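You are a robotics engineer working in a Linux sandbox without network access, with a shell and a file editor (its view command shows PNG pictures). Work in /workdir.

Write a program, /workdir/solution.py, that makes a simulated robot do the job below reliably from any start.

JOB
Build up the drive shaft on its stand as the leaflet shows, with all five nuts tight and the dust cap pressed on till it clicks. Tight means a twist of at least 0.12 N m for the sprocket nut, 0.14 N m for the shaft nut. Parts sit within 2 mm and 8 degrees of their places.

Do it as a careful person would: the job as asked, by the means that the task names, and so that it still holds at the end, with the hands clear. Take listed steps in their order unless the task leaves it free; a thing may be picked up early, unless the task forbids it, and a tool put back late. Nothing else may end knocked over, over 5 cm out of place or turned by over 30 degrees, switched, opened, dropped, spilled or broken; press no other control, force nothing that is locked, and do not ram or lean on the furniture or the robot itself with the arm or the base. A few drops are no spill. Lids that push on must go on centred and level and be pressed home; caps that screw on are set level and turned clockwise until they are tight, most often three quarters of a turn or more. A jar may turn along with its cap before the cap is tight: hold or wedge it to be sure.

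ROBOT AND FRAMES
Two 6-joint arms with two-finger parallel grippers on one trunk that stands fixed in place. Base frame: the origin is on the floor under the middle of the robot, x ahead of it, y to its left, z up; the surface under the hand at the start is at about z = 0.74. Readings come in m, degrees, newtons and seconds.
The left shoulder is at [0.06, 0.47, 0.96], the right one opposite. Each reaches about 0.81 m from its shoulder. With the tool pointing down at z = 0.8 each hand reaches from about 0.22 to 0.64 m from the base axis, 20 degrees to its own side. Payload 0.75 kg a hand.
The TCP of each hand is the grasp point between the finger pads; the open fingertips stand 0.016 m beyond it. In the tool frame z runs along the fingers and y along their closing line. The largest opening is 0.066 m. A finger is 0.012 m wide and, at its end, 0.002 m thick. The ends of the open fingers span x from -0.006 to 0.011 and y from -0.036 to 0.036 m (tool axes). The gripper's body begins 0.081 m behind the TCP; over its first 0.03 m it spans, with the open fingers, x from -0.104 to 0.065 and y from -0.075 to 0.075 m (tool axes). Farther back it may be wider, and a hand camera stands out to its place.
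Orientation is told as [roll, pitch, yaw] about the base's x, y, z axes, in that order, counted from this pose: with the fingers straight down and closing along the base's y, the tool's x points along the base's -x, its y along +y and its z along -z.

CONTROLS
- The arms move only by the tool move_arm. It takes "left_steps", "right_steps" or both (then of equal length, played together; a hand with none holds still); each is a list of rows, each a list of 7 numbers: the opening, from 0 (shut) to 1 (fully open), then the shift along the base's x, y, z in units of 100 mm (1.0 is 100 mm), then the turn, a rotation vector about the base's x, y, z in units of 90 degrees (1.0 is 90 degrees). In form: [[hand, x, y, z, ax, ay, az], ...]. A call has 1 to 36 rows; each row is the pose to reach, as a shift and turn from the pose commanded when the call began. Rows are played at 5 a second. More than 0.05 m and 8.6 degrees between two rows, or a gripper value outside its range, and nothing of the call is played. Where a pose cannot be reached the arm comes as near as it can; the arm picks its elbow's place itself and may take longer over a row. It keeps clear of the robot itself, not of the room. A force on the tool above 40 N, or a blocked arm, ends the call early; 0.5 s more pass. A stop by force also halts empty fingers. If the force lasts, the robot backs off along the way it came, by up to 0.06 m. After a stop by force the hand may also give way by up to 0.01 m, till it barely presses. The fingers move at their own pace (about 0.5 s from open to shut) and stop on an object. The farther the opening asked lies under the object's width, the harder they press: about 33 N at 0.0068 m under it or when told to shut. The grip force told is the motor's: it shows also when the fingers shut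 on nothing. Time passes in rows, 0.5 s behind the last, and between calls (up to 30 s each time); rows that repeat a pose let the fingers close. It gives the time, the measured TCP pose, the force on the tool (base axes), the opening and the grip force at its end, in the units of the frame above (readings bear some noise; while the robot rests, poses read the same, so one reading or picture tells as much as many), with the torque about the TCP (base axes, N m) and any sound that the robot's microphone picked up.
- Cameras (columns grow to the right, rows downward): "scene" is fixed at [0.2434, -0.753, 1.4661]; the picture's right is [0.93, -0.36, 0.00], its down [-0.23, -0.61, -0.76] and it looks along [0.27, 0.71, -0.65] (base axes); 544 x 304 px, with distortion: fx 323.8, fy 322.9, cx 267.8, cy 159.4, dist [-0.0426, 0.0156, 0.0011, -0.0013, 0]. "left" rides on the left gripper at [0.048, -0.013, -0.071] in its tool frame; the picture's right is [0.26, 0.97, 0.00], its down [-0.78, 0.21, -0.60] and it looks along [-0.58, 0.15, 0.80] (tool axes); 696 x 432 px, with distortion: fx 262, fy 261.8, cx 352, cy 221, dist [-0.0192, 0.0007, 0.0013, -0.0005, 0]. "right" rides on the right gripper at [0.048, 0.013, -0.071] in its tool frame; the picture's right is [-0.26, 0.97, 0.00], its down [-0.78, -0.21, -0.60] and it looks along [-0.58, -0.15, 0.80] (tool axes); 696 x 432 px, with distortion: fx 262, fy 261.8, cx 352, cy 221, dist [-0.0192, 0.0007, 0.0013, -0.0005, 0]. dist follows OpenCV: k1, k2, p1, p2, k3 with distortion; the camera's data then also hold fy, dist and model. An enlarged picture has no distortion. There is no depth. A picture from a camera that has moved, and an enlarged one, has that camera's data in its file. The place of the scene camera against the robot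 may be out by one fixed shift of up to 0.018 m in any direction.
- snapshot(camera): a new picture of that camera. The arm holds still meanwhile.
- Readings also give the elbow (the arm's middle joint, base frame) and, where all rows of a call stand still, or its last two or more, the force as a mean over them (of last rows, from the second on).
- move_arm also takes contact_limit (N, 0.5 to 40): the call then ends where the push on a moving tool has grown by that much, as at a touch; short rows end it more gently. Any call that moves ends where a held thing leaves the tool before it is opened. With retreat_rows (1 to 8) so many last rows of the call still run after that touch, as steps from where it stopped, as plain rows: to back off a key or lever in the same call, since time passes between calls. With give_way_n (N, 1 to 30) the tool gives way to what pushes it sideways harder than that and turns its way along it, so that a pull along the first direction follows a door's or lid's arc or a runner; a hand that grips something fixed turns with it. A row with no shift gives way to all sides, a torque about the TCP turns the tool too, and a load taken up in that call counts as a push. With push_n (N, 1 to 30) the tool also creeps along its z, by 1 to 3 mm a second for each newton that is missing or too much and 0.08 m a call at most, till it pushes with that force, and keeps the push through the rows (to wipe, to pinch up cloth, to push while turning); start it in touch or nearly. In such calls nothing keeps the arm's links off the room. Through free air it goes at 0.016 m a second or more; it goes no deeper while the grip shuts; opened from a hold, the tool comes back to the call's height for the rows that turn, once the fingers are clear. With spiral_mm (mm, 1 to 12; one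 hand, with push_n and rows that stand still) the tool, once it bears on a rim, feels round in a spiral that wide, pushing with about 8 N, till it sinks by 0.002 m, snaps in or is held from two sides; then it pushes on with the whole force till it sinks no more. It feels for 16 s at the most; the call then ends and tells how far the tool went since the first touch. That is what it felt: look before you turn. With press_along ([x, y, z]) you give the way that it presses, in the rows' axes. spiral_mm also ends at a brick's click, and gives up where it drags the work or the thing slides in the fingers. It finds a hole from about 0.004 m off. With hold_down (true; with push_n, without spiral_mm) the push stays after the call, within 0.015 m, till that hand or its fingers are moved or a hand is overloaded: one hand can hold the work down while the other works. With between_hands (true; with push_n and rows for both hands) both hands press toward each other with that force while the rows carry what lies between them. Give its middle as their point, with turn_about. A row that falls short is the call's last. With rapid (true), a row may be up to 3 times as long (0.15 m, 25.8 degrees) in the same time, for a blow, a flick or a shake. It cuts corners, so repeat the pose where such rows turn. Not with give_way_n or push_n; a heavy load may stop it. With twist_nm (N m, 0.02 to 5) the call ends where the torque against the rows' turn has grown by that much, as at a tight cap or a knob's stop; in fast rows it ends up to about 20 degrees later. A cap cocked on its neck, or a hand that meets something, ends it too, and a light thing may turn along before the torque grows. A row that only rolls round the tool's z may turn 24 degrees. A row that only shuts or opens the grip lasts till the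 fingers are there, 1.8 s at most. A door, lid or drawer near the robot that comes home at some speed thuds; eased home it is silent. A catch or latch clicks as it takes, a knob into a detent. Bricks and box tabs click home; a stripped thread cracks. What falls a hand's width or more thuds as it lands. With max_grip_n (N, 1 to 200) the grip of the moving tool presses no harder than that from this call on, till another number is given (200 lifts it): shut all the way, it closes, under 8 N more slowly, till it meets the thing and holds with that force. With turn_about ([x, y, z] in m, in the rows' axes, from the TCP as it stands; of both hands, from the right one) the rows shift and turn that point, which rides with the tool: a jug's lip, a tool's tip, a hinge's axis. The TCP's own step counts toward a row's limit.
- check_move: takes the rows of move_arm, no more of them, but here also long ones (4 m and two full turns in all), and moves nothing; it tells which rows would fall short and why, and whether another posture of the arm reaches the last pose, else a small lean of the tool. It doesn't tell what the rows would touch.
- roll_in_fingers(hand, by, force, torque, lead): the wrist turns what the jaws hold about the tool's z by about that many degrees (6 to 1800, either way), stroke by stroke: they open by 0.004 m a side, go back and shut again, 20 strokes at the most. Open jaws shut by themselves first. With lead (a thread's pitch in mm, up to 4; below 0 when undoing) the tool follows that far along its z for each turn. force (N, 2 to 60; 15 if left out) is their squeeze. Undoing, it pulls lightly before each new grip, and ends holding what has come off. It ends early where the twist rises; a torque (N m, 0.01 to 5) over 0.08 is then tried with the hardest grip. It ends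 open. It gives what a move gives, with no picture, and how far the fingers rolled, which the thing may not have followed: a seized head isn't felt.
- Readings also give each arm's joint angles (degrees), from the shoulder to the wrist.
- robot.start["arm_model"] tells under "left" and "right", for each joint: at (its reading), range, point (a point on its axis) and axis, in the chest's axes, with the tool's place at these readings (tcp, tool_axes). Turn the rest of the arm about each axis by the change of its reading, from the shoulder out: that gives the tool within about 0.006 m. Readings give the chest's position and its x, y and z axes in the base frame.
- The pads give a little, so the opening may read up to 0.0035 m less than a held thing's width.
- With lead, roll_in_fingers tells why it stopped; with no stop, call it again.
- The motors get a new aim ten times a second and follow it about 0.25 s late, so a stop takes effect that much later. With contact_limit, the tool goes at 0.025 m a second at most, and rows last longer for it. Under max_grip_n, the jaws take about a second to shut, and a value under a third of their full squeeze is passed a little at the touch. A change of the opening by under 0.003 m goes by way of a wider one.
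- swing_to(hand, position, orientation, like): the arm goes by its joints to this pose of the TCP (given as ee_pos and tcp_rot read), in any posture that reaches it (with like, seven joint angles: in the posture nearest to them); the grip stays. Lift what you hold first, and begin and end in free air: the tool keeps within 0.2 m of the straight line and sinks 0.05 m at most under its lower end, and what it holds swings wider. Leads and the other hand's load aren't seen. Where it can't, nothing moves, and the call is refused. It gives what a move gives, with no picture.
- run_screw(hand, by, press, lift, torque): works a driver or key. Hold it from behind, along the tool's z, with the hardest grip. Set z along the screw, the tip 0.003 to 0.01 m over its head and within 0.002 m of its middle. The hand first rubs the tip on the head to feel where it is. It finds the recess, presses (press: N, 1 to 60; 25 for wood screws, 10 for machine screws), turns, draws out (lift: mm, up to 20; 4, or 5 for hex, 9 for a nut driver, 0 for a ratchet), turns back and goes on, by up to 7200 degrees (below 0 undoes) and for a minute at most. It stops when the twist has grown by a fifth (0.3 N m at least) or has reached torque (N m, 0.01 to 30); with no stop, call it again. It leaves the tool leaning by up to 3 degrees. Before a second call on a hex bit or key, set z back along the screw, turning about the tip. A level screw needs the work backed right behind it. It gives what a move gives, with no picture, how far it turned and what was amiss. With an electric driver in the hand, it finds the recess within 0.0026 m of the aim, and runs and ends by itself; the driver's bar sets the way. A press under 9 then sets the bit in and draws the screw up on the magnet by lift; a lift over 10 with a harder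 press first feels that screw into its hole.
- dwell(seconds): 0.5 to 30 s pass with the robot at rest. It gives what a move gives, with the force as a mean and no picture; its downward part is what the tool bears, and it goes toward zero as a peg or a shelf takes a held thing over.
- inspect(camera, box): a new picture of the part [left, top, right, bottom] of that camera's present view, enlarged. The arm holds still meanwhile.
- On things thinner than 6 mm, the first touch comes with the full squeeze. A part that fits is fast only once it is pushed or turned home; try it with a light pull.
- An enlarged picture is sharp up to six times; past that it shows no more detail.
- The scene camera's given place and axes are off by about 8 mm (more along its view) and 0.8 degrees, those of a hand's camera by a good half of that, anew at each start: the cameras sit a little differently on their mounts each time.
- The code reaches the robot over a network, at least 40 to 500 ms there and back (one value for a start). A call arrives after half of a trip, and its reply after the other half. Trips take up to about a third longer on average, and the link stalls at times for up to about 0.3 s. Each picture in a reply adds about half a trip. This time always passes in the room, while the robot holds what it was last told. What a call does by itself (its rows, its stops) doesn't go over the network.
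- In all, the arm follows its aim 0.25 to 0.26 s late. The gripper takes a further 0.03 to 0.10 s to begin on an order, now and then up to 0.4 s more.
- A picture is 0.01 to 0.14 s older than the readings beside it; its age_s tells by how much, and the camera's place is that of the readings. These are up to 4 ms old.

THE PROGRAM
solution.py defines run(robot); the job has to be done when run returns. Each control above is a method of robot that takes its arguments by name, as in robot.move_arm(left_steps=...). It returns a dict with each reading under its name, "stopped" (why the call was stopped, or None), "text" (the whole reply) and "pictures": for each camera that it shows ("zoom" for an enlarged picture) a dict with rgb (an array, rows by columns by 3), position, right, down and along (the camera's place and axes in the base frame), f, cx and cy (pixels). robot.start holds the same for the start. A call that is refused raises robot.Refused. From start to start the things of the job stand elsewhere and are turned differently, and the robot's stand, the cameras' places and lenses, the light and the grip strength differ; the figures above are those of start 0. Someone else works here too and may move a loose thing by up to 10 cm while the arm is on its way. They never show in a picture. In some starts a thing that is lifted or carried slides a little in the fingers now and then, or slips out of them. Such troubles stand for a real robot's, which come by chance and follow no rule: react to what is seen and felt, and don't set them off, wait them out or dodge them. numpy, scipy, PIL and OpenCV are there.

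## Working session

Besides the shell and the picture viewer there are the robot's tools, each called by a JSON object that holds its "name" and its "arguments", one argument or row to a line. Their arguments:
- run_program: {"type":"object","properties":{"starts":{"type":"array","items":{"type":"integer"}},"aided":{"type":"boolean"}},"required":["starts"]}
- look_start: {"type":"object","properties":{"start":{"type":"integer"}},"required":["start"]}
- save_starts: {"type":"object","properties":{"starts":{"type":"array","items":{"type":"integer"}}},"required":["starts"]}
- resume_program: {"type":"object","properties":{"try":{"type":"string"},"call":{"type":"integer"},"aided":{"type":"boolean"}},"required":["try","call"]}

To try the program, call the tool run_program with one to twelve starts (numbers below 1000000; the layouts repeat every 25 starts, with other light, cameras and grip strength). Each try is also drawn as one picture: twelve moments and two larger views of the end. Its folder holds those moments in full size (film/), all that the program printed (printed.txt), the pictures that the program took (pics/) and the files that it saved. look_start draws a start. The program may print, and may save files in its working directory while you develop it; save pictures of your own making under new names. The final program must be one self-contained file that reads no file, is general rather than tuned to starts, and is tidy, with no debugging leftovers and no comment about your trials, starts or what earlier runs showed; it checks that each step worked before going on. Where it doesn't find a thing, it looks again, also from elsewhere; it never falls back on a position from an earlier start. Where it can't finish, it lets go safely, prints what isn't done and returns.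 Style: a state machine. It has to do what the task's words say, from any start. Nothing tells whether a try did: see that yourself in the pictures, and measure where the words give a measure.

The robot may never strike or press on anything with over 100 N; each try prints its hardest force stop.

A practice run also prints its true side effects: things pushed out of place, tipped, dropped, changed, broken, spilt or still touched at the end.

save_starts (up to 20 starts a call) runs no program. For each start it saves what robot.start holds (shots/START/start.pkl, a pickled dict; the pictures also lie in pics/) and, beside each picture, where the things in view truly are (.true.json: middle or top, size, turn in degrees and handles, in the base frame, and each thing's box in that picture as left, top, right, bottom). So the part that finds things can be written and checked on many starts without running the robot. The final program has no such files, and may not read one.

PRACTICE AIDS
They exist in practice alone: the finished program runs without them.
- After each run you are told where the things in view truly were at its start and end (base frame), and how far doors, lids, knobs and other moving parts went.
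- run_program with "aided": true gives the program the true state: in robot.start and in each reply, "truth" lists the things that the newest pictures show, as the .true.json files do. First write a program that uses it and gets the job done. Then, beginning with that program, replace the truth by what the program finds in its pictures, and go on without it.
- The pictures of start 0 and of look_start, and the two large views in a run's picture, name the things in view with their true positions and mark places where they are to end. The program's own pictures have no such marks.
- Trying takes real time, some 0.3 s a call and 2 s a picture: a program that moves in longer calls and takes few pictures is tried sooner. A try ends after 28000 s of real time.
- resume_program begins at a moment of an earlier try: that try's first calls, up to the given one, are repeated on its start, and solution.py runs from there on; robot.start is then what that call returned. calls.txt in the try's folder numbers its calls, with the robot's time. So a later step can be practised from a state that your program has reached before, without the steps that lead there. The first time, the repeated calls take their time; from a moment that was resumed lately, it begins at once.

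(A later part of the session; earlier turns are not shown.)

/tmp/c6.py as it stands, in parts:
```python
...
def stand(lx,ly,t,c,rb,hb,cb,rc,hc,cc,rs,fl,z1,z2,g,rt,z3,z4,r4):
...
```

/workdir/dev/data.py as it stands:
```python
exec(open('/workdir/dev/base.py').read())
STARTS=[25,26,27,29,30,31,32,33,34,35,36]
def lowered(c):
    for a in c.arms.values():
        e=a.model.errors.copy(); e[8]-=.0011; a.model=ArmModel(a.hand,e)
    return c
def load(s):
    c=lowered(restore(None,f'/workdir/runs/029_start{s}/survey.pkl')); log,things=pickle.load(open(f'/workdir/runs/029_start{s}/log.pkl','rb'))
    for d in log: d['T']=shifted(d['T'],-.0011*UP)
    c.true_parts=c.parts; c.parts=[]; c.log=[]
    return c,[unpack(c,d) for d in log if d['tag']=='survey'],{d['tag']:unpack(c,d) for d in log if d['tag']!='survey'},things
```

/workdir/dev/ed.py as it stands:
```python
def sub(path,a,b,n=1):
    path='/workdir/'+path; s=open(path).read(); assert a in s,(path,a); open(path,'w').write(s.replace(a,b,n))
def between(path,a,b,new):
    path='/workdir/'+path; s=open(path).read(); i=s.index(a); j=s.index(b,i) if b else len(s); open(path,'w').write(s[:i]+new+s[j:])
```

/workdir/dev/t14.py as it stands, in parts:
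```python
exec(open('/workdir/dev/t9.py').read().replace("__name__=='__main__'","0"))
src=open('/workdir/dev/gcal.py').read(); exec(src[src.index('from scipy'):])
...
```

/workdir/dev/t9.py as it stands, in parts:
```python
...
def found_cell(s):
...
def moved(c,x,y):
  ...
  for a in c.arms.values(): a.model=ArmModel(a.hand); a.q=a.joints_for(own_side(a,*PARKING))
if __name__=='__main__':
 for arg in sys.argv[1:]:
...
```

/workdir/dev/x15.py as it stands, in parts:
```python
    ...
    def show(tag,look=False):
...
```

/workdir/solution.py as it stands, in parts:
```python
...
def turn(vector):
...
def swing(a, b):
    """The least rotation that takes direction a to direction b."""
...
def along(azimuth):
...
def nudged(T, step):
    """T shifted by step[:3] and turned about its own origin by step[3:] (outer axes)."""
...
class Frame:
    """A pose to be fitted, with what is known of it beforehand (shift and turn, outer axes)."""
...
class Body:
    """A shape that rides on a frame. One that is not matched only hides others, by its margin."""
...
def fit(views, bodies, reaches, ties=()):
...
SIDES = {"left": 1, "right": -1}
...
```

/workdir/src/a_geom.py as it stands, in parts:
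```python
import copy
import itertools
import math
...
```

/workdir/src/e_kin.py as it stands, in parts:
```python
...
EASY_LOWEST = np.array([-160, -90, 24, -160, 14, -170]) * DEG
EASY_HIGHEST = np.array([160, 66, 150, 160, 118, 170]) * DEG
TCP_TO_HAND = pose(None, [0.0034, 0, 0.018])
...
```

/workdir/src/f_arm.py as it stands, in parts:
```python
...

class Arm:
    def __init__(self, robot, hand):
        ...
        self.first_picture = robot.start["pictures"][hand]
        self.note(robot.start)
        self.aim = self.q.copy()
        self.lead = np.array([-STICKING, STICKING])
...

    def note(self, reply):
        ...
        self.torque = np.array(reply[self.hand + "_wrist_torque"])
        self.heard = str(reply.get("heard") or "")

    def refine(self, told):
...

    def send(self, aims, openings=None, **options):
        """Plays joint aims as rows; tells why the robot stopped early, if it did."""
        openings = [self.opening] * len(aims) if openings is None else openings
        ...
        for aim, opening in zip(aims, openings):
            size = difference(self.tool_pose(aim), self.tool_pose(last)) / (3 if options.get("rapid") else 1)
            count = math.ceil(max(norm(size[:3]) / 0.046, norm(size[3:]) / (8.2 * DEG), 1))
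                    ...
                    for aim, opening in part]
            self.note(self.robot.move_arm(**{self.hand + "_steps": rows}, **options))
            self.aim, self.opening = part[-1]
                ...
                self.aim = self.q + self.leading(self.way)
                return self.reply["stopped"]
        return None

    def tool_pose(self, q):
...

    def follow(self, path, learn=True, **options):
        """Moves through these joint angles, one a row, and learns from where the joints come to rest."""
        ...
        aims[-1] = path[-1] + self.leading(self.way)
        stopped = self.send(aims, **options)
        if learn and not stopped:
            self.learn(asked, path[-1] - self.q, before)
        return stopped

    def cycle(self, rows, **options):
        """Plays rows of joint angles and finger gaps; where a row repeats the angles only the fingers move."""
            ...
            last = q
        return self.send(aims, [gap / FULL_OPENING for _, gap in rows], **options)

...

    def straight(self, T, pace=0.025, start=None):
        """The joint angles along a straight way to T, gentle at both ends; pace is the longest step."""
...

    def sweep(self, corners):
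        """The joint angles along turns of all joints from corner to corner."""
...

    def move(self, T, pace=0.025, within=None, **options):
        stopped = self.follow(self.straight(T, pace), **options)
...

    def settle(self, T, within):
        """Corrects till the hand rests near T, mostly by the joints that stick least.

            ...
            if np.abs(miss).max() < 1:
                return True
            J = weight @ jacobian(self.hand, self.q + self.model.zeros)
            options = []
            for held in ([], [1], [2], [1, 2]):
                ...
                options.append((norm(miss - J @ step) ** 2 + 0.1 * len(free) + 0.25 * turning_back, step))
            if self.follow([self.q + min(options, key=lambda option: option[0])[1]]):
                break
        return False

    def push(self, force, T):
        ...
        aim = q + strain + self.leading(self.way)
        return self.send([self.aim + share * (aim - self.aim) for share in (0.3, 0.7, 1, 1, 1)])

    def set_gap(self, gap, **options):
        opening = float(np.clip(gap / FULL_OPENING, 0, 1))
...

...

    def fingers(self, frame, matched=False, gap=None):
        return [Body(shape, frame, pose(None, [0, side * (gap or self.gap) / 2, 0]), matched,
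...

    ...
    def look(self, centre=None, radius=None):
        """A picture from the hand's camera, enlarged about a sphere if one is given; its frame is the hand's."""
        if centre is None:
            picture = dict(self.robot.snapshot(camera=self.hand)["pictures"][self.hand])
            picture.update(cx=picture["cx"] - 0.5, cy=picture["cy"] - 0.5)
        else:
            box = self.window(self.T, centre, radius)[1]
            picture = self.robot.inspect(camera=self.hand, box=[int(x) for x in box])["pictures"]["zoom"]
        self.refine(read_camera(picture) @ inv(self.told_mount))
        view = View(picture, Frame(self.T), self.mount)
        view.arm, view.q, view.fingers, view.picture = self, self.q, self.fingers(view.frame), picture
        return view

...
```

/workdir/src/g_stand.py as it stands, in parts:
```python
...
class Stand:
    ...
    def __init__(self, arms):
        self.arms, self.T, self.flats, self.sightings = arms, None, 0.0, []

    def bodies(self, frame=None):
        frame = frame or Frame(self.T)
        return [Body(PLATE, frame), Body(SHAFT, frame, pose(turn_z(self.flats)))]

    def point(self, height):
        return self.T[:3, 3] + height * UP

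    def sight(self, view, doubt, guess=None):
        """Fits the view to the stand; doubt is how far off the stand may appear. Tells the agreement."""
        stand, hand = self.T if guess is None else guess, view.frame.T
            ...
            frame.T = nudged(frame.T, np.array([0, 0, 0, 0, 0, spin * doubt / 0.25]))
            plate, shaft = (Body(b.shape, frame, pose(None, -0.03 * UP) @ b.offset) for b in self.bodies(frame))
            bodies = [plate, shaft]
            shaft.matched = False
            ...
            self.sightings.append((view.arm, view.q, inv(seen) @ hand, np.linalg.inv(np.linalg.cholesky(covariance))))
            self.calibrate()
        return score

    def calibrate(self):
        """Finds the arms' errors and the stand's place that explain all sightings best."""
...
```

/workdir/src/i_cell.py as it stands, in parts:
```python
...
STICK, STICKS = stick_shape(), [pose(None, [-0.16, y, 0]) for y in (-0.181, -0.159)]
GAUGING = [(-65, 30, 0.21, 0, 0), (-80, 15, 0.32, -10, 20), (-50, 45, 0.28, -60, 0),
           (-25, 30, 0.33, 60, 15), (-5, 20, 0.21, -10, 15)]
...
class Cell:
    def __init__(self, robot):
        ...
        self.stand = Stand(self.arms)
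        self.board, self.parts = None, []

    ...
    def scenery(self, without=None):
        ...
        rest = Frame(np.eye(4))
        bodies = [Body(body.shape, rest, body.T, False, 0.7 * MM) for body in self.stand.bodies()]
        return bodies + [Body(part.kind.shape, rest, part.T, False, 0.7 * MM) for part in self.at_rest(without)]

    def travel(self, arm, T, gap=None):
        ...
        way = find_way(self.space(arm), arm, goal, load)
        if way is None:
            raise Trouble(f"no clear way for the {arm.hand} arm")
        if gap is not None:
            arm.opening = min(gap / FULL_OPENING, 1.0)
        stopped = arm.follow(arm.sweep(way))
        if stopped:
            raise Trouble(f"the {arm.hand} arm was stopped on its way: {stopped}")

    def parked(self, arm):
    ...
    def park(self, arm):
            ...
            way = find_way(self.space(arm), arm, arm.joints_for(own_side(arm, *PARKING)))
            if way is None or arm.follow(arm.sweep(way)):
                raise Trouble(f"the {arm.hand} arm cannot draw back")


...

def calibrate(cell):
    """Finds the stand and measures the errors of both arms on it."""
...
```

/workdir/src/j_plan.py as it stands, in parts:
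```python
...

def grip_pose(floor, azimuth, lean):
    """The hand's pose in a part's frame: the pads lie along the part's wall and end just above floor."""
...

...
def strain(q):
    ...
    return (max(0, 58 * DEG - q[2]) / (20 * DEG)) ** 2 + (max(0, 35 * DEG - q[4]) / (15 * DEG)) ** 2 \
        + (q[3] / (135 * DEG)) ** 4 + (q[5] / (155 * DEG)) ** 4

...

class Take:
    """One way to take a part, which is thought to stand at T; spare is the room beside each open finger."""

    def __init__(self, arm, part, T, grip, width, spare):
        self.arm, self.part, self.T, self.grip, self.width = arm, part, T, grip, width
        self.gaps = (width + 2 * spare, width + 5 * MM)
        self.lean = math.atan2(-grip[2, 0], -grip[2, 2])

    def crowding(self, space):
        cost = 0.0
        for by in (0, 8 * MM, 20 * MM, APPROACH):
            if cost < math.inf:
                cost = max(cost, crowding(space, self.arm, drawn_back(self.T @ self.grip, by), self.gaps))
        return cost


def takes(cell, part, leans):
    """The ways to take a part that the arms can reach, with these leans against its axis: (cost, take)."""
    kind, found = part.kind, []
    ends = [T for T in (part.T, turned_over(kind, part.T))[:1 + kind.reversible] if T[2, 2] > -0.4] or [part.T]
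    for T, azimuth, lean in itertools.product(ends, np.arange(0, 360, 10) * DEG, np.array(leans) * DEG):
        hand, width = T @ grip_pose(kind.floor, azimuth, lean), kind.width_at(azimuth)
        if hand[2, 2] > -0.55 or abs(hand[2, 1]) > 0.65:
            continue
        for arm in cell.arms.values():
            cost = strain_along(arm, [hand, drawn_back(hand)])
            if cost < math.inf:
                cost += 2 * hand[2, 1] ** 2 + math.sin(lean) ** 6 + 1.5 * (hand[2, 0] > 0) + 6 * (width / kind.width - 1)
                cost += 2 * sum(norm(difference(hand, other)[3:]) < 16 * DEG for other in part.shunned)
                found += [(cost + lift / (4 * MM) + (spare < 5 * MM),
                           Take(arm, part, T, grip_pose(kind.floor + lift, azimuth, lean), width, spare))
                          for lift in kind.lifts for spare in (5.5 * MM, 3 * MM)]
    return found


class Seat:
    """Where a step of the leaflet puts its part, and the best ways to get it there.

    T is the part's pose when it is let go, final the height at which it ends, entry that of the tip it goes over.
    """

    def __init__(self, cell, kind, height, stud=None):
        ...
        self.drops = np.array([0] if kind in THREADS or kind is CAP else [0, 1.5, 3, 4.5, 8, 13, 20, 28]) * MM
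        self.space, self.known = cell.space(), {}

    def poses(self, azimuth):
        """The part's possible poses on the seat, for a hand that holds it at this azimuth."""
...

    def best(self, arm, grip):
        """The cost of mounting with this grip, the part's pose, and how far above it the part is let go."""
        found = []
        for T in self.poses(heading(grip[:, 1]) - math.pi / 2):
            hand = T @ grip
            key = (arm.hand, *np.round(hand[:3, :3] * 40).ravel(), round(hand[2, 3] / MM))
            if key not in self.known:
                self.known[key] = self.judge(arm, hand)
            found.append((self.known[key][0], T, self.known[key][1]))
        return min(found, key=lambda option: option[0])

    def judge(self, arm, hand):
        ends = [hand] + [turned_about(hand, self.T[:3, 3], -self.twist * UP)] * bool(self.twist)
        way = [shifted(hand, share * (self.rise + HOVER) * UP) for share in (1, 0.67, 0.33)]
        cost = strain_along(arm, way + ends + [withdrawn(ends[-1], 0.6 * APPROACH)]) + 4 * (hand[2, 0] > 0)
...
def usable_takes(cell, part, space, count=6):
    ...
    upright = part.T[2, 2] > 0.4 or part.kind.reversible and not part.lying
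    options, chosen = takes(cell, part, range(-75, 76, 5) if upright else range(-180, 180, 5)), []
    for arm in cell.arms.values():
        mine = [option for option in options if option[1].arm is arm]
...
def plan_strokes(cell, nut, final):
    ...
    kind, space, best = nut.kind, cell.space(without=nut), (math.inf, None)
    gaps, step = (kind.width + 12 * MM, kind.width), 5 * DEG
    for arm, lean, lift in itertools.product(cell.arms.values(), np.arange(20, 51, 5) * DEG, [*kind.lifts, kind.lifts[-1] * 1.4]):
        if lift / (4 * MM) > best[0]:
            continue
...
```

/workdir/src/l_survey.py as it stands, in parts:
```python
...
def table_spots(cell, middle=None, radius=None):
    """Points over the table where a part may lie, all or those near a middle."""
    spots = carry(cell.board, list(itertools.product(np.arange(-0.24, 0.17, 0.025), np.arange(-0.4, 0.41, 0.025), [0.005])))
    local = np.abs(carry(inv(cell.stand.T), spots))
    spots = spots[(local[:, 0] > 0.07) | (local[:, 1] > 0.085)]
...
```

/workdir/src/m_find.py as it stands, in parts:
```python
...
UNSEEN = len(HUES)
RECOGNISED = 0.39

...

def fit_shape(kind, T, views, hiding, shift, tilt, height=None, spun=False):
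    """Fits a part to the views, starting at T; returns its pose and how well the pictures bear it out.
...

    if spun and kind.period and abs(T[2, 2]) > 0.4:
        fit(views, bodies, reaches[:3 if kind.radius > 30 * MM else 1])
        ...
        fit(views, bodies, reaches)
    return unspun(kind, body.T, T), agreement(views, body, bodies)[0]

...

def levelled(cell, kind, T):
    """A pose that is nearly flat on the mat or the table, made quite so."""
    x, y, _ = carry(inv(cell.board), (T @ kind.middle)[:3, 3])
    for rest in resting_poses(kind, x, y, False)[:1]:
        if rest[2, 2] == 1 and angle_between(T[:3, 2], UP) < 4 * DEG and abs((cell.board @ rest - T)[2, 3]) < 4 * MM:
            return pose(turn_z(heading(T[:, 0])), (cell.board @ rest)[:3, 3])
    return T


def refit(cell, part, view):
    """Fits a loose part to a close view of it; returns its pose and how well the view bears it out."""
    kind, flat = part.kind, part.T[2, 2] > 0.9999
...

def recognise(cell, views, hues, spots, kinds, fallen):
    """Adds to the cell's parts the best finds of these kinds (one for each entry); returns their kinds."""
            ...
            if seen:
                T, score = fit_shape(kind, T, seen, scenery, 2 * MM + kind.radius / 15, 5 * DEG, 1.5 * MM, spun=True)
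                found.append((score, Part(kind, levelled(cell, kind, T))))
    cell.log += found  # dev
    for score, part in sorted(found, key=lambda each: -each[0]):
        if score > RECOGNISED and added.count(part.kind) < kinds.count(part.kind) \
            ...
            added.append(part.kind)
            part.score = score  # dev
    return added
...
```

```bash
cd /workdir; cat > /tmp/e1.py <<'EOF'
exec(open('/workdir/dev/ed.py').read())
f='src/j_plan.py'
sub('src/a_geom.py','import itertools','import functools\nimport itertools')
sub(f,'def grip_pose(','@functools.lru_cache(maxsize=20000)\ndef grip_pose(')
between(f,'    def poses(self, azimuth):','    def judge','''    def best(self, arm, grip):
        """The cost of mounting with this grip, the part's pose, and how far above it the part is let go."""
        azimuth, keyed = heading(grip[:, 1]) - math.pi / 2, self.kind.period and not self.kind.hexagonal
        period = self.kind.period if keyed else 10 * DEG
        offset = wrap(azimuth, period) if keyed else 0.0
        key = (arm.hand, round(offset / DEG), *(grip[2] * [100, 100, 100, 2000]).round())
        if key not in self.known:
            facings = offset + np.arange(-math.pi, math.pi - 0.01, period)
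            self.known[key] = min(((*self.judge(arm, self.T @ pose(turn_z(facing - azimuth)) @ grip), facing)
                                   for facing in facings), key=lambda option: option[0])
        cost, drop, facing = self.known[key]
        return cost, self.T @ pose(turn_z(facing - azimuth)), drop

''')
EOF
python3 /tmp/e1.py; cat > dev/t15.py <<'EOF'
exec(open('/workdir/dev/t9.py').read().replace("__name__=='__main__'","0"))
for x,y in ((.55,.011),(.55,-.039),(.555,.011),(.55,.061)):
    c=found_cell(35); moved(c,x,y); print(x,y)
    for step in LEAFLET[:10]:
        p=[p for p in c.parts if p.kind is step[0] and not p.mounted][0]; p.T=Seat(c,*step).T; p.mounted=True
    for step in LEAFLET[10:]:
        seat=Seat(c,*step); k=step[0]; p=[p for p in c.parts if p.kind is k and not p.mounted][0]
        R=sorted((round(seat.best(a,grip_pose(k.floor+l,0,lean*DEG))[0],1),a.hand[0],lean,round(l*1e3)) for a in c.arms.values() for lean in range(15,51,5) for l in k.lifts)
        p.T=seat.T; p.mounted=True; msg=''
        if k in THREADS:
            t=time.time(); sc,S=plan_strokes(c,p,seat.final); msg=f' | {time.time()-t:.0f}s strokes {sc:.1f} '+(f'{S.arm.hand[0]} lean {S.lean/DEG:.0f} span {S.span/DEG:.0f} lift {(S.lowest-seat.final)*1e3:.0f} j3 {min(S.arm.joints_for(S.hand(a,seat.final))[2] for a in (0,S.span))/DEG:.0f}' if S else 'FAIL')
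        p.T=shifted(p.T,(seat.final-p.T[2,3])*UP)
        print('  ',k.name,step[1:],[f'{a} {b}{c_}/{d}' for a,b,c_,d in R[:4]],msg)
c=found_cell(30)
for p in c.parts:
    if p.lying: print(p.kind.name,p.T,[(round(a,1),t.arm.hand,round(t.lean/DEG)) for a,t in usable_takes(c,p,c.space())],shadowed(c,p),[(q.kind.name,q.centre-p.centre) for q in c.parts if 0<norm(q.centre-p.centre)<.13])
EOF
OMP_NUM_THREADS=1 timeout 500 python3 dev/t15.py
```

```text
0.55 0.011
   sprocket nut (142, 0) ['inf l15/0', 'inf l15/3', 'inf l15/6', 'inf l20/0']  | 1s strokes 5.7 l lean 40 span 60 lift 6 j3 29
   sprocket nut (142, 180) ['0.6 l45/0', '0.6 l45/3', '0.6 l45/6', '0.6 l50/0']  | 2s strokes 1.9 l lean 35 span 60 lift 0 j3 54
   sprocket nut (142, 90) ['0.2 l45/6', '0.3 l45/0', '0.3 l45/3', '0.5 l40/0']  | 1s strokes 2.0 l lean 35 span 60 lift 0 j3 53
   sprocket nut (142, 270) ['0.7 r50/0', '0.7 r50/3', '0.7 r50/6', '0.9 r45/3']  | 2s strokes 2.2 r lean 40 span 60 lift 0 j3 53
   shaft washer (154,) ['0.7 l50/0', '0.8 l40/0', '0.8 l45/0', '1.0 r40/0'] 
   shaft nut (157,) ['1.2 l45/0', '1.2 l45/2', '2.7 l40/0', '2.8 l40/2']  | 1s strokes 2.3 l lean 40 span 60 lift 0 j3 51
   dust cap (158.3,) ['0.0 l40/0', '0.0 l40/4', '0.0 l45/0', '0.0 l45/4'] 
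0.55 -0.039
   sprocket nut (142, 0) ['1.8 r50/0', '1.9 r50/3', '1.9 r50/6', 'inf l15/0']  | 1s strokes 4.1 r lean 40 span 60 lift 6 j3 44
   sprocket nut (142, 180) ['0.2 r40/0', '0.2 r40/3', '0.2 r40/6', '0.2 r45/0']  | 2s strokes 1.7 r lean 30 span 60 lift 0 j3 57
   sprocket nut (142, 90) ['1.8 l45/0', '1.8 l45/3', '1.9 l45/6', '2.5 r45/3']  | 2s strokes 2.8 l lean 45 span 60 lift 0 j3 49
   sprocket nut (142, 270) ['0.2 r35/3', '0.2 r40/0', '0.3 r35/6', '0.3 r40/3']  | 1s strokes 1.9 r lean 30 span 60 lift 0 j3 52
   shaft washer (154,) ['0.5 r45/0', '0.5 r50/0', '0.7 r30/0', '0.7 r40/0'] 
   shaft nut (157,) ['0.6 r45/0', '0.7 r45/2', '0.7 r50/0', '0.7 r50/2']  | 2s strokes 2.0 r lean 35 span 60 lift 0 j3 53
   dust cap (158.3,) ['0.0 r35/0', '0.0 r35/4', '0.0 r40/0', '0.0 r40/4'] 
0.555 0.011
   sprocket nut (142, 0) ['inf l15/0', 'inf l15/3', 'inf l15/6', 'inf l20/0']  | 1s strokes inf FAIL
   sprocket nut (142, 180) ['0.5 l50/6', '0.6 l50/0', '0.6 l50/3', '0.8 l45/0']  | 2s strokes 2.0 l lean 35 span 60 lift 0 j3 56
   sprocket nut (142, 90) ['0.3 l45/0', '0.3 l45/3', '0.4 l45/6', '0.7 l40/0']  | 1s strokes 2.0 l lean 35 span 60 lift 0 j3 51
   sprocket nut (142, 270) ['0.8 r50/0', '0.8 r50/6', '0.9 r50/3', '1.2 r45/0']  | 2s strokes 2.3 r lean 40 span 60 lift 0 j3 51
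   shaft washer (154,) ['0.8 l40/0', '0.8 l50/0', '0.9 l45/0', '1.1 r40/0'] 
   shaft nut (157,) ['0.8 l50/0', '0.9 l50/2', '1.7 l45/0', '1.7 l45/2']  | 1s strokes 2.4 l lean 40 span 60 lift 0 j3 48
   dust cap (158.3,) ['0.0 l40/0', '0.0 l40/4', '0.0 l45/0', '0.0 l45/4'] 
0.55 0.061
   sprocket nut (142, 0) ['0.8 l50/3', '0.8 l50/6', '0.9 l50/0', '1.4 l45/0']  | 1s strokes 3.2 l lean 35 span 60 lift 3 j3 44
   sprocket nut (142, 180) ['0.1 l30/6', '0.1 l35/0', '0.1 l35/3', '0.1 l35/6']  | 1s strokes 1.4 l lean 35 span 120 lift 3 j3 49
   sprocket nut (142, 90) ['0.1 l35/0', '0.1 l35/3', '0.1 l40/0', '0.1 l40/3']  | 1s strokes 1.6 l lean 35 span 120 lift 3 j3 46
   sprocket nut (142, 270) ['0.7 l45/6', '0.9 l50/6', '1.0 l50/3', '1.2 l50/0']  | 2s strokes 3.0 l lean 35 span 60 lift 3 j3 47
   shaft washer (154,) ['0.5 l30/0', '0.5 l40/0', '0.5 l45/0', '0.5 l50/0'] 
   shaft nut (157,) ['0.3 l40/0', '0.3 l45/0', '0.3 l45/2', '0.4 l40/2']  | 2s strokes 1.8 l lean 30 span 60 lift 0 j3 52
   dust cap (158.3,) ['0.0 l30/0', '0.0 l35/0', '0.0 l35/4', '0.0 l40/0'] 
sprocket nut [[ 0.    0.1   1.    0.65]
 [ 0.02  0.99 -0.1  -0.07]
 [-1.    0.02 -0.    0.75]
 [ 0.    0.    0.    1.  ]] [] True [('blue sprocket hub', array([-0.11, -0.07,  0.01])), ('red disc hub', array([-0.02,  0.11,  0.01]))]
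```

```bash
cd /workdir; cat > /tmp/e1.py <<'EOF'
exec(open('/workdir/dev/ed.py').read())
f='src/j_plan.py'
sub(f,'''ends = [hand] + [turned_about(hand, self.T[:3, 3], -self.twist * UP)] * bool(self.twist)''','''ends = [turned_about(hand, self.T[:3, 3], -angle * UP) for angle in np.unique(np.linspace(0, self.twist, 4))]''')
EOF
python3 /tmp/e1.py; OMP_NUM_THREADS=1 timeout 500 python3 dev/t15.py | grep -A1 '^0.5'; cat > /tmp/d1.py <<'EOF'
exec(open('/workdir/dev/t9.py').read().replace("__name__=='__main__'","0"))
c=found_cell(30); p=[p for p in c.parts if p.lying][0]; c.parts=[q for q in c.parts if 'hub' not in q.kind.name]; sp=c.space(); R=[]
print(c.stand.T[:3,3],p.centre*1e3)
for cost,t in takes(c,p,range(-180,180,5)):
    H=t.T@t.grip; q=t.arm.joints_for(H)
    if t.gaps[0]-t.width>.008: continue
    tips=sp.clearance(carry(H,np.vstack([fingers_skin(g) for g in t.gaps])),.004); rest=sp.room(t.arm,q,t.gaps[0],enough=.02)[1]
    R.append((min(tips*1e3-.7,(rest*1e3-4)/3),round(cost,1),t.arm.hand,round(t.lean/DEG),H[:3,2].round(2),round(H[2,1],2),round(tips*1e3,1),round(rest*1e3,1),round(q[2]/DEG),round(t.width*1e3,1)))
R.sort(key=lambda r:-r[0])
for r in R[:24:2]: print(*r[1:])
EOF
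OMP_NUM_THREADS=1 python3 /tmp/d1.py
```

```text
0.55 0.011
   sprocket nut (142, 0) ['0.3 l50/6', '0.3 r50/3', '0.3 r50/6', '0.4 l45/0']  | 1s strokes 5.7 l lean 40 span 60 lift 6 j3 29
--
0.55 -0.039
   sprocket nut (142, 0) ['0.0 r45/6', '0.1 r45/0', '0.1 r45/3', '0.3 r40/0']  | 1s strokes 4.1 r lean 40 span 60 lift 6 j3 44
--
0.555 0.011
   sprocket nut (142, 0) ['0.3 l50/3', '0.3 l50/6', '0.4 r50/3', '0.4 r50/6']  | 1s strokes inf FAIL
--
0.55 0.061
   sprocket nut (142, 0) ['0.0 l40/0', '0.0 l40/3', '0.0 l40/6', '0.1 l45/6']  | 1s strokes 3.2 l lean 35 span 60 lift 3 j3 44
[0.5  0.01 0.75] [658.63 -74.02 747.15]
3.0 right 125 [ 0.61  0.37 -0.7 ] 0.52 -1.7 -2.5 50 17.0
4.5 right 125 [ 0.61  0.37 -0.7 ] 0.52 -1.7 -2.5 47 17.0
5.8 right -125 [ 0.61  0.37 -0.7 ] -0.52 -2.1 -5.0 50 17.0
5.5 right 140 [ 0.79  0.26 -0.55] 0.52 -4.2 -7.3 56 17.0
4.0 right 140 [ 0.79  0.26 -0.55] 0.52 -5.3 -7.3 58 17.0
5.5 right -140 [ 0.79  0.26 -0.55] -0.52 -3.7 -20.4 57 17.0
```

```bash
cd /workdir; cat >> /tmp/d1.py <<'EOF'
print(len(R)); a=c.arms['right']
for az in range(0,360,10):
  for lean in (115,120,125,130):
    H=p.T@grip_pose(p.kind.floor,az*DEG,lean*DEG)
    if H[2,2]>-.5 or H[1,2]<-.2: continue
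    q=a.model.joints_for(H); q2=a.model.joints_for(drawn_back(H))
    print(az,lean,H[:3,2].round(2),None if q is None else ((q/DEG).round(),q2 is not None and (q2/DEG).round()[2],a.model.easy_joints(H) is not None, np.round(sp.room(a,q,.025),4)))
EOF
OMP_NUM_THREADS=1 python3 /tmp/d1.py | tail -32
```

```text
5.8 right -125 [ 0.61  0.37 -0.7 ] -0.52 -2.1 -5.0 50 17.0
5.5 right 140 [ 0.79  0.26 -0.55] 0.52 -4.2 -7.3 56 17.0
4.0 right 140 [ 0.79  0.26 -0.55] 0.52 -5.3 -7.3 58 17.0
5.5 right -140 [ 0.79  0.26 -0.55] -0.52 -3.7 -20.4 57 17.0
12
0 115 [ 0.42 -0.02 -0.91] None
0 120 [ 0.5  -0.03 -0.87] None
0 125 [ 0.57 -0.04 -0.82] None
0 130 [ 0.64 -0.04 -0.77] None
10 115 [ 0.44  0.14 -0.89] None
10 120 [ 0.51  0.12 -0.85] None
10 125 [ 0.59  0.1  -0.8 ] None
10 130 [ 0.65  0.09 -0.75] None
20 115 [ 0.45  0.29 -0.84] None
20 120 [ 0.53  0.26 -0.81] None
20 125 [ 0.6   0.24 -0.76] (array([ 37.,  70.,  39., -19.,  34.,  58.]), np.float64(46.0), False, array([-0.  ,  0.01]))
20 130 [ 0.67  0.21 -0.71] (array([ 38.,  68.,  45., -32.,  29.,  71.]), np.float64(51.0), False, array([-0.,  0.]))
30 115 [ 0.47  0.43 -0.77] None
30 120 [ 0.54  0.4  -0.74] (array([33., 68., 45.,  3., 27., 41.]), np.float64(52.0), False, array([-0.,  0.]))
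30 125 [ 0.61  0.37 -0.7 ] (array([35., 66., 50., -9., 20., 53.]), np.float64(57.0), True, array([-0., -0.]))
30 130 [ 0.68  0.33 -0.66] (array([ 36.,  65.,  54., -31.,  15.,  75.]), np.float64(61.0), True, array([-0., -0.]))
40 115 [ 0.48  0.55 -0.68] (array([30., 68., 47., 34., 26., 14.]), np.float64(55.0), False, array([-0., -0.]))
40 120 [ 0.55  0.52 -0.65] (array([31., 66., 53., 35., 17., 14.]), np.float64(61.0), True, array([-0.  , -0.01]))
40 125 [ 0.62  0.48 -0.62] (array([33., 64., 57., 32.,  9., 17.]), np.float64(65.0), False, array([-0.  , -0.01]))
40 130 [ 0.69  0.44 -0.58] (array([ 34.,  64.,  60., -15.,   2.,  65.]), np.float64(68.0), False, array([-0.  , -0.01]))
50 115 [ 0.49  0.66 -0.57] (array([ 28.,  68.,  52.,  68.,  24., -16.]), np.float64(61.0), False, array([-0.01, -0.02]))
50 120 [ 0.56  0.62 -0.54] (array([ 29.,  66.,  57.,  82.,  17., -29.]), np.float64(66.0), True, array([-0.01, -0.02]))
50 125 [ 0.63  0.58 -0.51] (array([ 31.,  65.,  61., 108.,  13., -54.]), np.float64(69.0), False, array([-0.01, -0.02]))
350 115 [ 0.41 -0.18 -0.9 ] None
350 120 [ 0.48 -0.18 -0.86] None
350 125 [ 0.56 -0.18 -0.81] None
350 130 [ 0.63 -0.18 -0.76] None
```

```bash
cd /workdir; cat > /tmp/e1.py <<'EOF'
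exec(open('/workdir/dev/ed.py').read())
f='src/j_plan.py'
sub('src/e_kin.py','[160, 66, 150','[160, 68.5, 150')
sub(f,'''        + (q[3] / (135 * DEG)) ** 4 + (q[5] / (155 * DEG)) ** 4''','''        + (max(0, q[1] - 63 * DEG) / (5 * DEG)) ** 2 + (q[3] / (135 * DEG)) ** 4 + (q[5] / (155 * DEG)) ** 4''')
between(f,'class Take:','class Seat:','''class Take:
    """One way to take a part: the hand goes to approach in the part's frame, and then holds it with grip.

    The two differ where the part is thought of upside down, or where the closing fingers swing it round.
    """

    def __init__(self, arm, part, frame, grip, width, spare):
        self.arm, self.part, self.approach, self.grip, self.width = arm, part, frame @ grip, grip, width
        self.gaps = (width + 2 * spare, width + 5 * MM)
        self.lean = math.atan2(-grip[2, 0], -grip[2, 2])

    @property
    def hand(self):
        return self.part.T @ self.approach

    def crowding(self, space):
        cost = 0.0
        for by in (0, 8 * MM, 20 * MM, APPROACH):
            if cost < math.inf:
                cost = max(cost, crowding(space, self.arm, drawn_back(self.hand, by), self.gaps))
        return cost


def takes(cell, part, leans, skews=(0,)):
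    """The ways to take a part that the arms can reach, with these leans against its axis: (cost, take)."""
    kind, found = part.kind, []
    ends = [T for T in (part.T, turned_over(kind, part.T))[:1 + kind.reversible] if T[2, 2] > -0.4] or [part.T]
    for end, skew in itertools.product(ends, np.array(skews) * DEG):
        T = turned_about(end, part.centre, skew * UP)
        for azimuth, lean in itertools.product(np.arange(0, 360, 10) * DEG, np.array(leans) * DEG):
            hand = T @ grip_pose(kind.floor, azimuth, lean)
            for arm in cell.arms.values() if hand[2, 2] < -0.55 and abs(hand[2, 1]) < 0.65 else ():
                cost = strain_along(arm, [hand, drawn_back(hand)])
                if cost < math.inf:
                    width = (kind.width_at(azimuth) + 10 * MM * math.sin(abs(skew))) / math.cos(skew)
                    cost += 2 * hand[2, 1] ** 2 + math.sin(lean) ** 6 + 1.5 * (hand[2, 0] > 0) + 6 * (width / kind.width - 1)
                    cost += 2 * sum(norm(difference(hand, other)[3:]) < 16 * DEG for other in part.shunned)
                    found += [(cost + lift / (4 * MM) + (spare < 5 * MM),
                               Take(arm, part, inv(part.T) @ T, grip_pose(kind.floor + lift, azimuth, lean), width, spare))
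                              for lift in kind.lifts for spare in (5.5 * MM, 3 * MM)]
    return found


''')
sub(f,'''    options, chosen = takes(cell, part, range(-75, 76, 5) if upright else range(-180, 180, 5)), []
''','''    leans = range(-75, 76, 5) if upright else range(-180, 180, 5)
    options, chosen = takes(cell, part, leans, (0, -14, 14, -28, 28) if part.lying else (0,)), []
''')
sub(f,'''[*kind.lifts, kind.lifts[-1] * 1.4]):''','''lifts):''')
sub(f,'''    gaps, step = (kind.width + 12 * MM, kind.width), 5 * DEG
''','''    gaps, step = (kind.width + 12 * MM, kind.width), 5 * DEG
    lifts = np.array([0, 3, 6, 8, 10] if kind.tall else [0, 2]) * MM
''')
sub(f,'np.arange(20, 51, 5) * DEG, lifts','np.array([20, 25, 30, 35, 39, 42, 45, 50]) * DEG, lifts')
f='src/m_find.py'
between(f,'def levelled','def refit','''def levelled(cell, kind, T):
    """A pose that is nearly flat on the mat or the table, made quite so; any other, kept above the table."""
    x, y, _ = carry(inv(cell.board), (T @ kind.middle)[:3, 3])
    for rest in resting_poses(kind, x, y, False)[:1]:
        if rest[2, 2] == 1 and angle_between(T[:3, 2], UP) < 4 * DEG and abs((cell.board @ rest - T)[2, 3]) < 4 * MM:
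            return pose(turn_z(heading(T[:, 0])), (cell.board @ rest)[:3, 3])
    level = MAT_TOP if board_edge(x, y)[0] < -kind.radius else TABLE_TOP
    return shifted(T, max(0.0, level - carry(T, kind.shape.points)[:, 2].min()) * UP)


''')
EOF
python3 /tmp/e1.py; export OMP_NUM_THREADS=1; (timeout 400 python3 dev/t9.py 30 32 > /tmp/p1.txt 2>&1 &) ; timeout 300 python3 dev/t15.py | grep -A1 '^0.5';  timeout -s INT 250 python3 dev/t9.py 35,.55,.011  > /tmp/p2.txt 2>&1;  cat /tmp/p1.txt /tmp/p2.txt
```

```text
0.55 0.011
   sprocket nut (142, 0) ['0.3 l50/6', '0.3 r50/3', '0.3 r50/6', '0.4 l45/0']  | 1s strokes 5.1 l lean 42 span 60 lift 6 j3 35
--
0.55 -0.039
   sprocket nut (142, 0) ['0.0 r45/6', '0.1 r45/0', '0.1 r45/3', '0.3 r40/0']  | 1s strokes 4.2 r lean 39 span 60 lift 6 j3 42
--
0.555 0.011
   sprocket nut (142, 0) ['0.3 l50/3', '0.3 l50/6', '0.4 r50/3', '0.4 r50/6']  | 1s strokes 5.6 l lean 42 span 60 lift 6 j3 31
--
0.55 0.061
   sprocket nut (142, 0) ['0.0 l40/0', '0.0 l40/3', '0.0 l40/6', '0.1 l45/6']  | 1s strokes 3.2 l lean 35 span 60 lift 3 j3 44
start 30 [0.5  0.01 0.75]
  red disc hub   8s  <[0.64 0.04] 15> staged(5.7,l,lean 55,[0.51 0.18],tilt 10) <[0.51 0.18] 0> cost 0.5/0.2 l lean 40 facing -80 drop 0
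  chain sprock  14s  <ocket nut[ 0.66 -0.07] 90> staged(10.8,r,lean 130,[0.33 0.03],tilt 90) <[ 0.6  -0.31] 0> cost 0.2/0.0 r lean 35 facing 40 drop 0
  total 64 s, staged 2
start 32 [0.55 0.06 0.75]
  long spacer    4s  <[0.71 0.24] 87> staged(3.6,l,lean -55,[0.42 0.06],tilt 10) <[0.42 0.06] 0> cost 0.4/0.0 l lean 40 facing -70 drop 0
start 35 [0.55 0.01 0.75]
  total 30 s, staged 0
```

```bash
cd /workdir; pgrep -fa t9.py; cat /tmp/p1.txt /tmp/p2.txt; wc -l src/*; sed -n 60,125p src/j_plan.py
```

```text
start 30 [0.5  0.01 0.75]
  red disc hub   8s  <[0.64 0.04] 15> staged(5.7,l,lean 55,[0.51 0.18],tilt 10) <[0.51 0.18] 0> cost 0.5/0.2 l lean 40 facing -80 drop 0
  chain sprock  14s  <ocket nut[ 0.66 -0.07] 90> staged(10.8,r,lean 130,[0.33 0.03],tilt 90) <[ 0.6  -0.31] 0> cost 0.2/0.0 r lean 35 facing 40 drop 0
  total 64 s, staged 2
start 32 [0.55 0.06 0.75]
  long spacer    4s  <[0.71 0.24] 87> staged(3.6,l,lean -55,[0.42 0.06],tilt 10) <[0.42 0.06] 0> cost 0.4/0.0 l lean 40 facing -70 drop 0
  total 40 s, staged 1
start 35 [0.55 0.01 0.75]
  total 30 s, staged 0
  103 src/a_geom.py
  174 src/b_model.py
  137 src/c_parts.py
  234 src/d_fit.py
  110 src/e_kin.py
  246 src/f_arm.py
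   89 src/g_stand.py
  151 src/h_space.py
  166 src/i_cell.py
  325 src/j_plan.py
   55 src/k_hands.py
   55 src/l_survey.py
  203 src/m_find.py
 2048 total
    return 0.6 * (1 - rest / (20 * MM)) + 1.5 * max(0, 1 - rest / (9 * MM)) + 2 * max(0, 1 - tips / (1.25 * MM))


def cheapest(options, cost_of, patience):
    """The best of the options (bound, item), whose true cost is bound + cost_of(item), as (cost, item)."""
    best = (math.inf, None)
    for bound, item in sorted(options, key=lambda option: option[0])[:patience]:
        if bound >= best[0]:
            break
        best = min(best, (bound + cost_of(item), item), key=lambda option: option[0])
    return best


class Take:
    """One way to take a part: the hand goes to approach in the part's frame, and then holds it with grip.

    The two differ where the part is thought of upside down, or where the closing fingers swing it round.
    """

    def __init__(self, arm, part, frame, grip, width, spare):
        self.arm, self.part, self.approach, self.grip, self.width = arm, part, frame @ grip, grip, width
        self.gaps = (width + 2 * spare, width + 5 * MM)
        self.lean = math.atan2(-grip[2, 0], -grip[2, 2])

    @property
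    def hand(self):
        return self.part.T @ self.approach

    def crowding(self, space):
        cost = 0.0
        for by in (0, 8 * MM, 20 * MM, APPROACH):
            if cost < math.inf:
                cost = max(cost, crowding(space, self.arm, drawn_back(self.hand, by), self.gaps))
        return cost


def takes(cell, part, leans, skews=(0,)):
    """The ways to take a part that the arms can reach, with these leans against its axis: (cost, take)."""
    kind, found = part.kind, []
    ends = [T for T in (part.T, turned_over(kind, part.T))[:1 + kind.reversible] if T[2, 2] > -0.4] or [part.T]
    for end, skew in itertools.product(ends, np.array(skews) * DEG):
        T = turned_about(end, part.centre, skew * UP)
        for azimuth, lean in itertools.product(np.arange(0, 360, 10) * DEG, np.array(leans) * DEG):
            hand = T @ grip_pose(kind.floor, azimuth, lean)
            for arm in cell.arms.values() if hand[2, 2] < -0.55 and abs(hand[2, 1]) < 0.65 else ():
                cost = strain_along(arm, [hand, drawn_back(hand)])
                if cost < math.inf:
                    width = (kind.width_at(azimuth) + 10 * MM * math.sin(abs(skew))) / math.cos(skew)
                    cost += 2 * hand[2, 1] ** 2 + math.sin(lean) ** 6 + 1.5 * (hand[2, 0] > 0) + 6 * (width / kind.width - 1)
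                    cost += 2 * sum(norm(difference(hand, other)[3:]) < 16 * DEG for other in part.shunned)
                    found += [(cost + lift / (4 * MM) + (spare < 5 * MM),
                               Take(arm, part, inv(part.T) @ T, grip_pose(kind.floor + lift, azimuth, lean), width, spare))
                              for lift in kind.lifts for spare in (5.5 * MM, 3 * MM)]
    return found


class Seat:
    """Where a step of the leaflet puts its part, and the best ways to get it there.

    T is the part's pose when it is let go, final the height at which it ends, entry that of the tip it goes over.
    """

    def __init__(self, cell, kind, height, stud=None):
        self.kind, self.final, self.entry = kind, MAT_TOP + height * MM, MAT_TOP + SHAFT_TIP
        self.T = shifted(cell.stand.T, height * MM * UP)
        hub = cell.mounted({DISC: DISC_HUB, SPROCKET: SPROCKET_HUB, SPROCKET_NUT: SPROCKET_HUB}.get(kind))
```

```bash
cd /workdir; cp -r src /tmp/src_bak; git init -q 2>/dev/null; rm src/k_hands.py; cat > /tmp/e1.py <<'EOF'
exec(open('/workdir/dev/ed.py').read())
f='src/f_arm.py'
sub(f,'''        self.note(robot.start)
''','''        self.sounds, self.strength = [], 33.0
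        self.note(robot.start)
''')
sub(f,'''        self.heard = str(reply.get("heard") or "")
''','''        self.sounds += [str(reply["heard"])] if reply.get("heard") else []
''')
sub(f,'"""Plays joint aims as rows; tells why the robot stopped early, if it did."""','"""Plays joint aims as rows."""')
sub(f,'''                return self.reply["stopped"]
        return None
''','''                raise Stopped(f"the {self.hand} arm was stopped: {self.reply['stopped']}")
''')
sub(f,'''class Arm:''','''class Stopped(Trouble):
    """The robot ended a move early."""


class Arm:''')
sub(f,'''        stopped = self.send(aims, **options)
        if learn and not stopped:
            self.learn(asked, path[-1] - self.q, before)
        return stopped
''','''        self.send(aims)
        if learn:
            self.learn(asked, path[-1] - self.q, before)
''')
sub(f,'def follow(self, path, learn=True, **options):','def follow(self, path, learn=True):')
sub(f,'def cycle(self, rows, **options):','def cycle(self, rows):')
sub(f,'return self.send(aims, [gap / FULL_OPENING for _, gap in rows], **options)','self.send(aims, [gap / FULL_OPENING for _, gap in rows], rapid=True)')
sub(f,'def send(self, aims, openings=None, **options):','def send(self, aims, openings=None, rapid=False):')
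sub(f,'(3 if options.get("rapid") else 1)','(3 if rapid else 1)')
sub(f,'''            self.note(self.robot.move_arm(**{self.hand + "_steps": rows}, **options))''','''            self.note(self.robot.move_arm(**{self.hand + "_steps": rows, **({"rapid": True} if rapid else {})}))''')
between(f,'    def straight(self','    def sweep','''    def straight(self, T, pace):
        """The joint angles along a straight way to T, gentle at both ends; pace is the longest step."""
        start, step = self.T, difference(T, self.T)
        shares = eased(max(norm(step[:3]) / pace, norm(step[3:]) / (6.5 * DEG)))
        return [self.joints_for(nudged(start, share * step)) for share in shares]

''')
between(f,'    def move(self','    def settle','''    def move(self, T, pace=0.012, learn=True):
        self.follow(self.straight(T, pace), learn)

    def above(self, T):
        return self.T[2, 3] - T[2, 3]

''')
sub(f,'''                return True
            J = weight''','''                return
            J = weight''')
sub(f,'''            if self.follow([self.q + min(options, key=lambda option: option[0])[1]]):
                break
        return False
''','''            self.follow([self.q + min(options, key=lambda option: option[0])[1]])
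''')
sub(f,'return self.send([self.aim + share','self.send([self.aim + share')
between(f,'    def set_gap','    def fingers','''    def set_gap(self, gap):
        self.send([self.aim] * 2, [float(np.clip(gap / FULL_OPENING, 0, 1))] * 2)

''')
between(f,'        if centre is None:\n            picture = dict','        self.refine(read_camera','''        if centre is None:
            reply = self.robot.snapshot(camera=self.hand)
            picture = dict(reply["pictures"][self.hand])
            picture.update(cx=picture["cx"] - 0.5, cy=picture["cy"] - 0.5)
        else:
            reply = self.robot.inspect(camera=self.hand, box=[int(x) for x in self.window(self.T, centre, radius)[1]])
            picture = reply["pictures"]["zoom"]
        self.sounds += [str(reply["heard"])] if reply.get("heard") else []
''')
sub(f,'''        view.arm, view.q, view.fingers, view.picture = self, self.q, self.fingers(view.frame), picture
''','''        view.arm, view.q, view.fingers = self, self.q, self.fingers(view.frame)
        view.picture = picture  # dev
''')
f='src/i_cell.py'
sub(f,'''        stopped = arm.follow(arm.sweep(way))
        if stopped:
            raise Trouble(f"the {arm.hand} arm was stopped on its way: {stopped}")
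''','''        arm.follow(arm.sweep(way))
''')
sub(f,'''            if way is None or arm.follow(arm.sweep(way)):
                raise Trouble(f"the {arm.hand} arm cannot draw back")
''','''            if way is None:
                raise Trouble(f"the {arm.hand} arm cannot draw back")
            arm.follow(arm.sweep(way))
''')
sub(f,'self.board, self.parts = None, []','self.board, self.parts, self.doubted = None, [], []')
between(f,'def calibrate(cell):',None,'''def gauging_pose(arm, stand, azimuth, dip, distance, roll, raised):
    side = SIDES[arm.hand]
    return viewing_pose(arm, stand.point(0.07), azimuth * side * DEG, dip * DEG, distance, roll * side * DEG, raised * DEG)


def ready_arm(arm):
    """Takes an arm to its parking place and measures how its camera sits, against one background or another."""
    for azimuth, lean in ((0, 0), (-40, 0), (-20, 25), (0, 0)):
        arm.follow(arm.sweep([arm.joints_for(own_side(arm, *PARKING[:3], azimuth, lean))]))
        if arm.measure_mount():
            return
    raise Trouble(f"the {arm.hand} camera does not make out the fingers")


def gauge_arm(cell, arm):
    """Finds the stand with one arm's camera and measures that arm's errors on it."""
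    stand = cell.stand
    for outlook in OUTLOOKS:
        arm.follow(arm.sweep([arm.joints_for(own_side(arm, *outlook))]))
        view = arm.look()
        if stand.sight(view, 25 * MM, pose(None, spot_plate(view))):
            break
    else:
        raise Trouble(f"the {arm.hand} camera does not find the stand")
    cell.board, count = stand.T, 0
    for azimuth, *rest in GAUGING + [(azimuth + 7, *rest) for azimuth, *rest in GAUGING]:
        if count < len(GAUGING):
            cell.travel(arm, gauging_pose(arm, stand, azimuth, *rest))
            count += stand.sight(arm.look(stand.point(0.07), 0.125), 20 * MM if count < 2 else 8 * MM)
    cell.board = stand.T
    cell.park(arm)
    if count < len(GAUGING) - 1:
        raise Trouble(f"the {arm.hand} camera sees too little of the stand")
''')
sub(f,'GAUGING = [','OUTLOOKS = [(0.30, 0.10, 1.0, -20, 0), (0.30, 0.16, 1.03, -30, 5), (0.28, 0.04, 1.0, -5, 0)]\nGAUGING = [')
f='src/g_stand.py'
sub(f,'doubt is how far off the stand may appear. Tells the agreement.','doubt is how far off the stand may appear. Tells whether it was seen.')
sub(f,'''            self.calibrate()
        return score
''','''            self.calibrate()
        note("sight", view.arm.hand, score)  # dev
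        return score > 0.25
''')
sub(f,'self.arms, self.T, self.flats, self.sightings = arms, None, 0.0, []','self.arms, self.T, self.sightings = arms, None, []')
sub(f,'Body(SHAFT, frame, pose(turn_z(self.flats)))','Body(SHAFT, frame)')
sub(f,'''plate, shaft = (Body(b.shape, frame, pose(None, -0.03 * UP) @ b.offset) for b in self.bodies(frame))
            bodies = [plate, shaft]''','''bodies = plate, shaft = [Body(shape, frame, pose(None, -0.03 * UP)) for shape in (PLATE, SHAFT)]''')
between(f,'    def bodies(self','    def point','')
f='src/i_cell.py'
sub(f,'''        bodies = [Body(body.shape, rest, body.T, False, 0.7 * MM) for body in self.stand.bodies()]
''','''        bodies = [Body(shape, rest, self.stand.T, False, 0.7 * MM) for shape in (PLATE, SHAFT)]
''')
f='src/m_find.py'
sub(f,'RECOGNISED = 0.39','RECOGNISED, SEEN, WELL_SEEN = 0.39, 0.32, 0.55')
sub(f,'def fit_shape(','''def unspun(T, like, period=None):
    """The pose T turned about its own axis till it is most like another: by whole periods, or freely."""
    spin = heading(like[:3, 0] @ swing(T[:3, 2], like[:3, 2]) @ T[:3, :2])
    return T @ pose(turn_z(spin - wrap(spin, period) if period else spin))


def fit_shape(''')
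sub(f,'if spun and kind.period and abs(T[2, 2]) > 0.4:','if spun and kind.period:')
sub(f,'return unspun(kind, body.T, T), agreement','return unspun(body.T, T, kind.period), agreement')
between(f,'def refit(','def recognise','''def best_fit(kind, starts, more, view, hiding, *leeway):
    """The best fit to one view from any of the starts, or from more of them if those leave doubt."""
    best = starts[0], 0.0
    for k, T in enumerate(starts + more):
        if k < len(starts) or best[1] < WELL_SEEN:
            best = max(best, fit_shape(kind, T, [view], hiding, *leeway), key=lambda found: found[1])
    return best


def refit(cell, part, view):
    """Fits a loose part to a close view of it; returns its pose and how well the view bears it out."""
    kind, flat = part.kind, part.T[2, 2] > 0.9999
    starts = [part.T] + [turned_over(kind, part.T)] * (part.lying and not kind.reversible)
    more = [shifted(part.T, 3 * MM * along(a * DEG)) for a in (0, 120, 240)]
    T, score = best_fit(kind, starts, more, view, cell.scenery(without=part),
                        2.5 * MM, (1.5 if flat else 4) * DEG, (1.2 if flat else 2) * MM, not part.lying)
    return levelled(cell, kind, T), score


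''')
sub(f,'''1.5 * MM, spun=True)
                found.append((score, Part(kind, levelled(cell, kind, T))))
    cell.log += found  # dev
''','''1.5 * MM, abs(T[2, 2]) > 0.4)
                part = Part(kind, levelled(cell, kind, T))
                doubts = [other for other in cell.doubted if other.kind is kind and norm(other.centre - part.centre) < 6 * MM]
                part.shunned = [hand for other in doubts for hand in other.shunned]
                found.append((score - 0.06 * len(doubts), part))
''')
sub(f,'part.score = score  # dev','note("found", part.kind.name, score, part.centre * 1e3, math.acos(part.T[2, 2]) / DEG)  # dev')
f='src/l_survey.py'
sub(f,'''    spots = carry(cell.board, list(itertools.product(np.arange(-0.24, 0.17, 0.025), np.arange(-0.4, 0.41, 0.025), [0.005])))
''','''    ahead, aside = (0.17, 0.41) if middle is None else (0.25, 0.52)
    grid = np.array(list(itertools.product(np.arange(-0.24, ahead, 0.025), np.arange(-0.5, 0.51, 0.025), [0.005])))
    grid = grid[(np.abs(grid[:, 1]) < aside) & ((grid[:, 0] < 0.17) | (np.abs(grid[:, 1]) > 0.3))]
    spots = carry(cell.board, grid)
''')
sub('src/j_plan.py','''        self.space, self.known = cell.space(), {}
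''','''        self.keyed = bool(kind.period) and not kind.hexagonal
        self.space, self.known = cell.space(), {}
''')
sub('src/j_plan.py','''        azimuth, keyed = heading(grip[:, 1]) - math.pi / 2, self.kind.period and not self.kind.hexagonal
        period = self.kind.period if keyed else 10 * DEG
        offset = wrap(azimuth, period) if keyed else 0.0
''','''        azimuth = heading(grip[:, 1]) - math.pi / 2
        period = self.kind.period if self.keyed else 10 * DEG
        offset = wrap(azimuth, period) if self.keyed else 0.0
''')
EOF
python3 /tmp/e1.py
cat > src/n_hands.py <<'EOF'


# ----------------------------------------------------------------------------
# Taking a part, holding it and putting it down on the mat
# ----------------------------------------------------------------------------

class Lost(Trouble):
    """A part is not where it was thought to be."""

    def __init__(self, part, fallen):
        super().__init__(f"the {part.kind.name} is not where it was")
        self.part, self.fallen = part, fallen


def grips(arm, kind):
    return kind.width - 4 * MM < arm.gap < kind.width_at(0.0) + 6 * MM


def confirm_take(cell, take):
    """Goes over the part and looks at it; tells whether it lies as the take was planned for."""
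    arm, part, was = take.arm, take.part, take.part.T
    cell.travel(arm, drawn_back(take.hand), take.gaps[0])
    view = arm.look(part.centre, part.kind.radius + 14 * MM)
    T, score = refit(cell, part, view)
    note("seen", score, difference(T @ part.kind.middle, was @ part.kind.middle) * U, judge(cell, part.kind, T))  # dev
    show("seen", view, part.kind, T, score)  # dev
    if score < SEEN:
        raise Lost(part, False)
    part.T = T
    change = difference(T @ part.kind.middle, was @ part.kind.middle)
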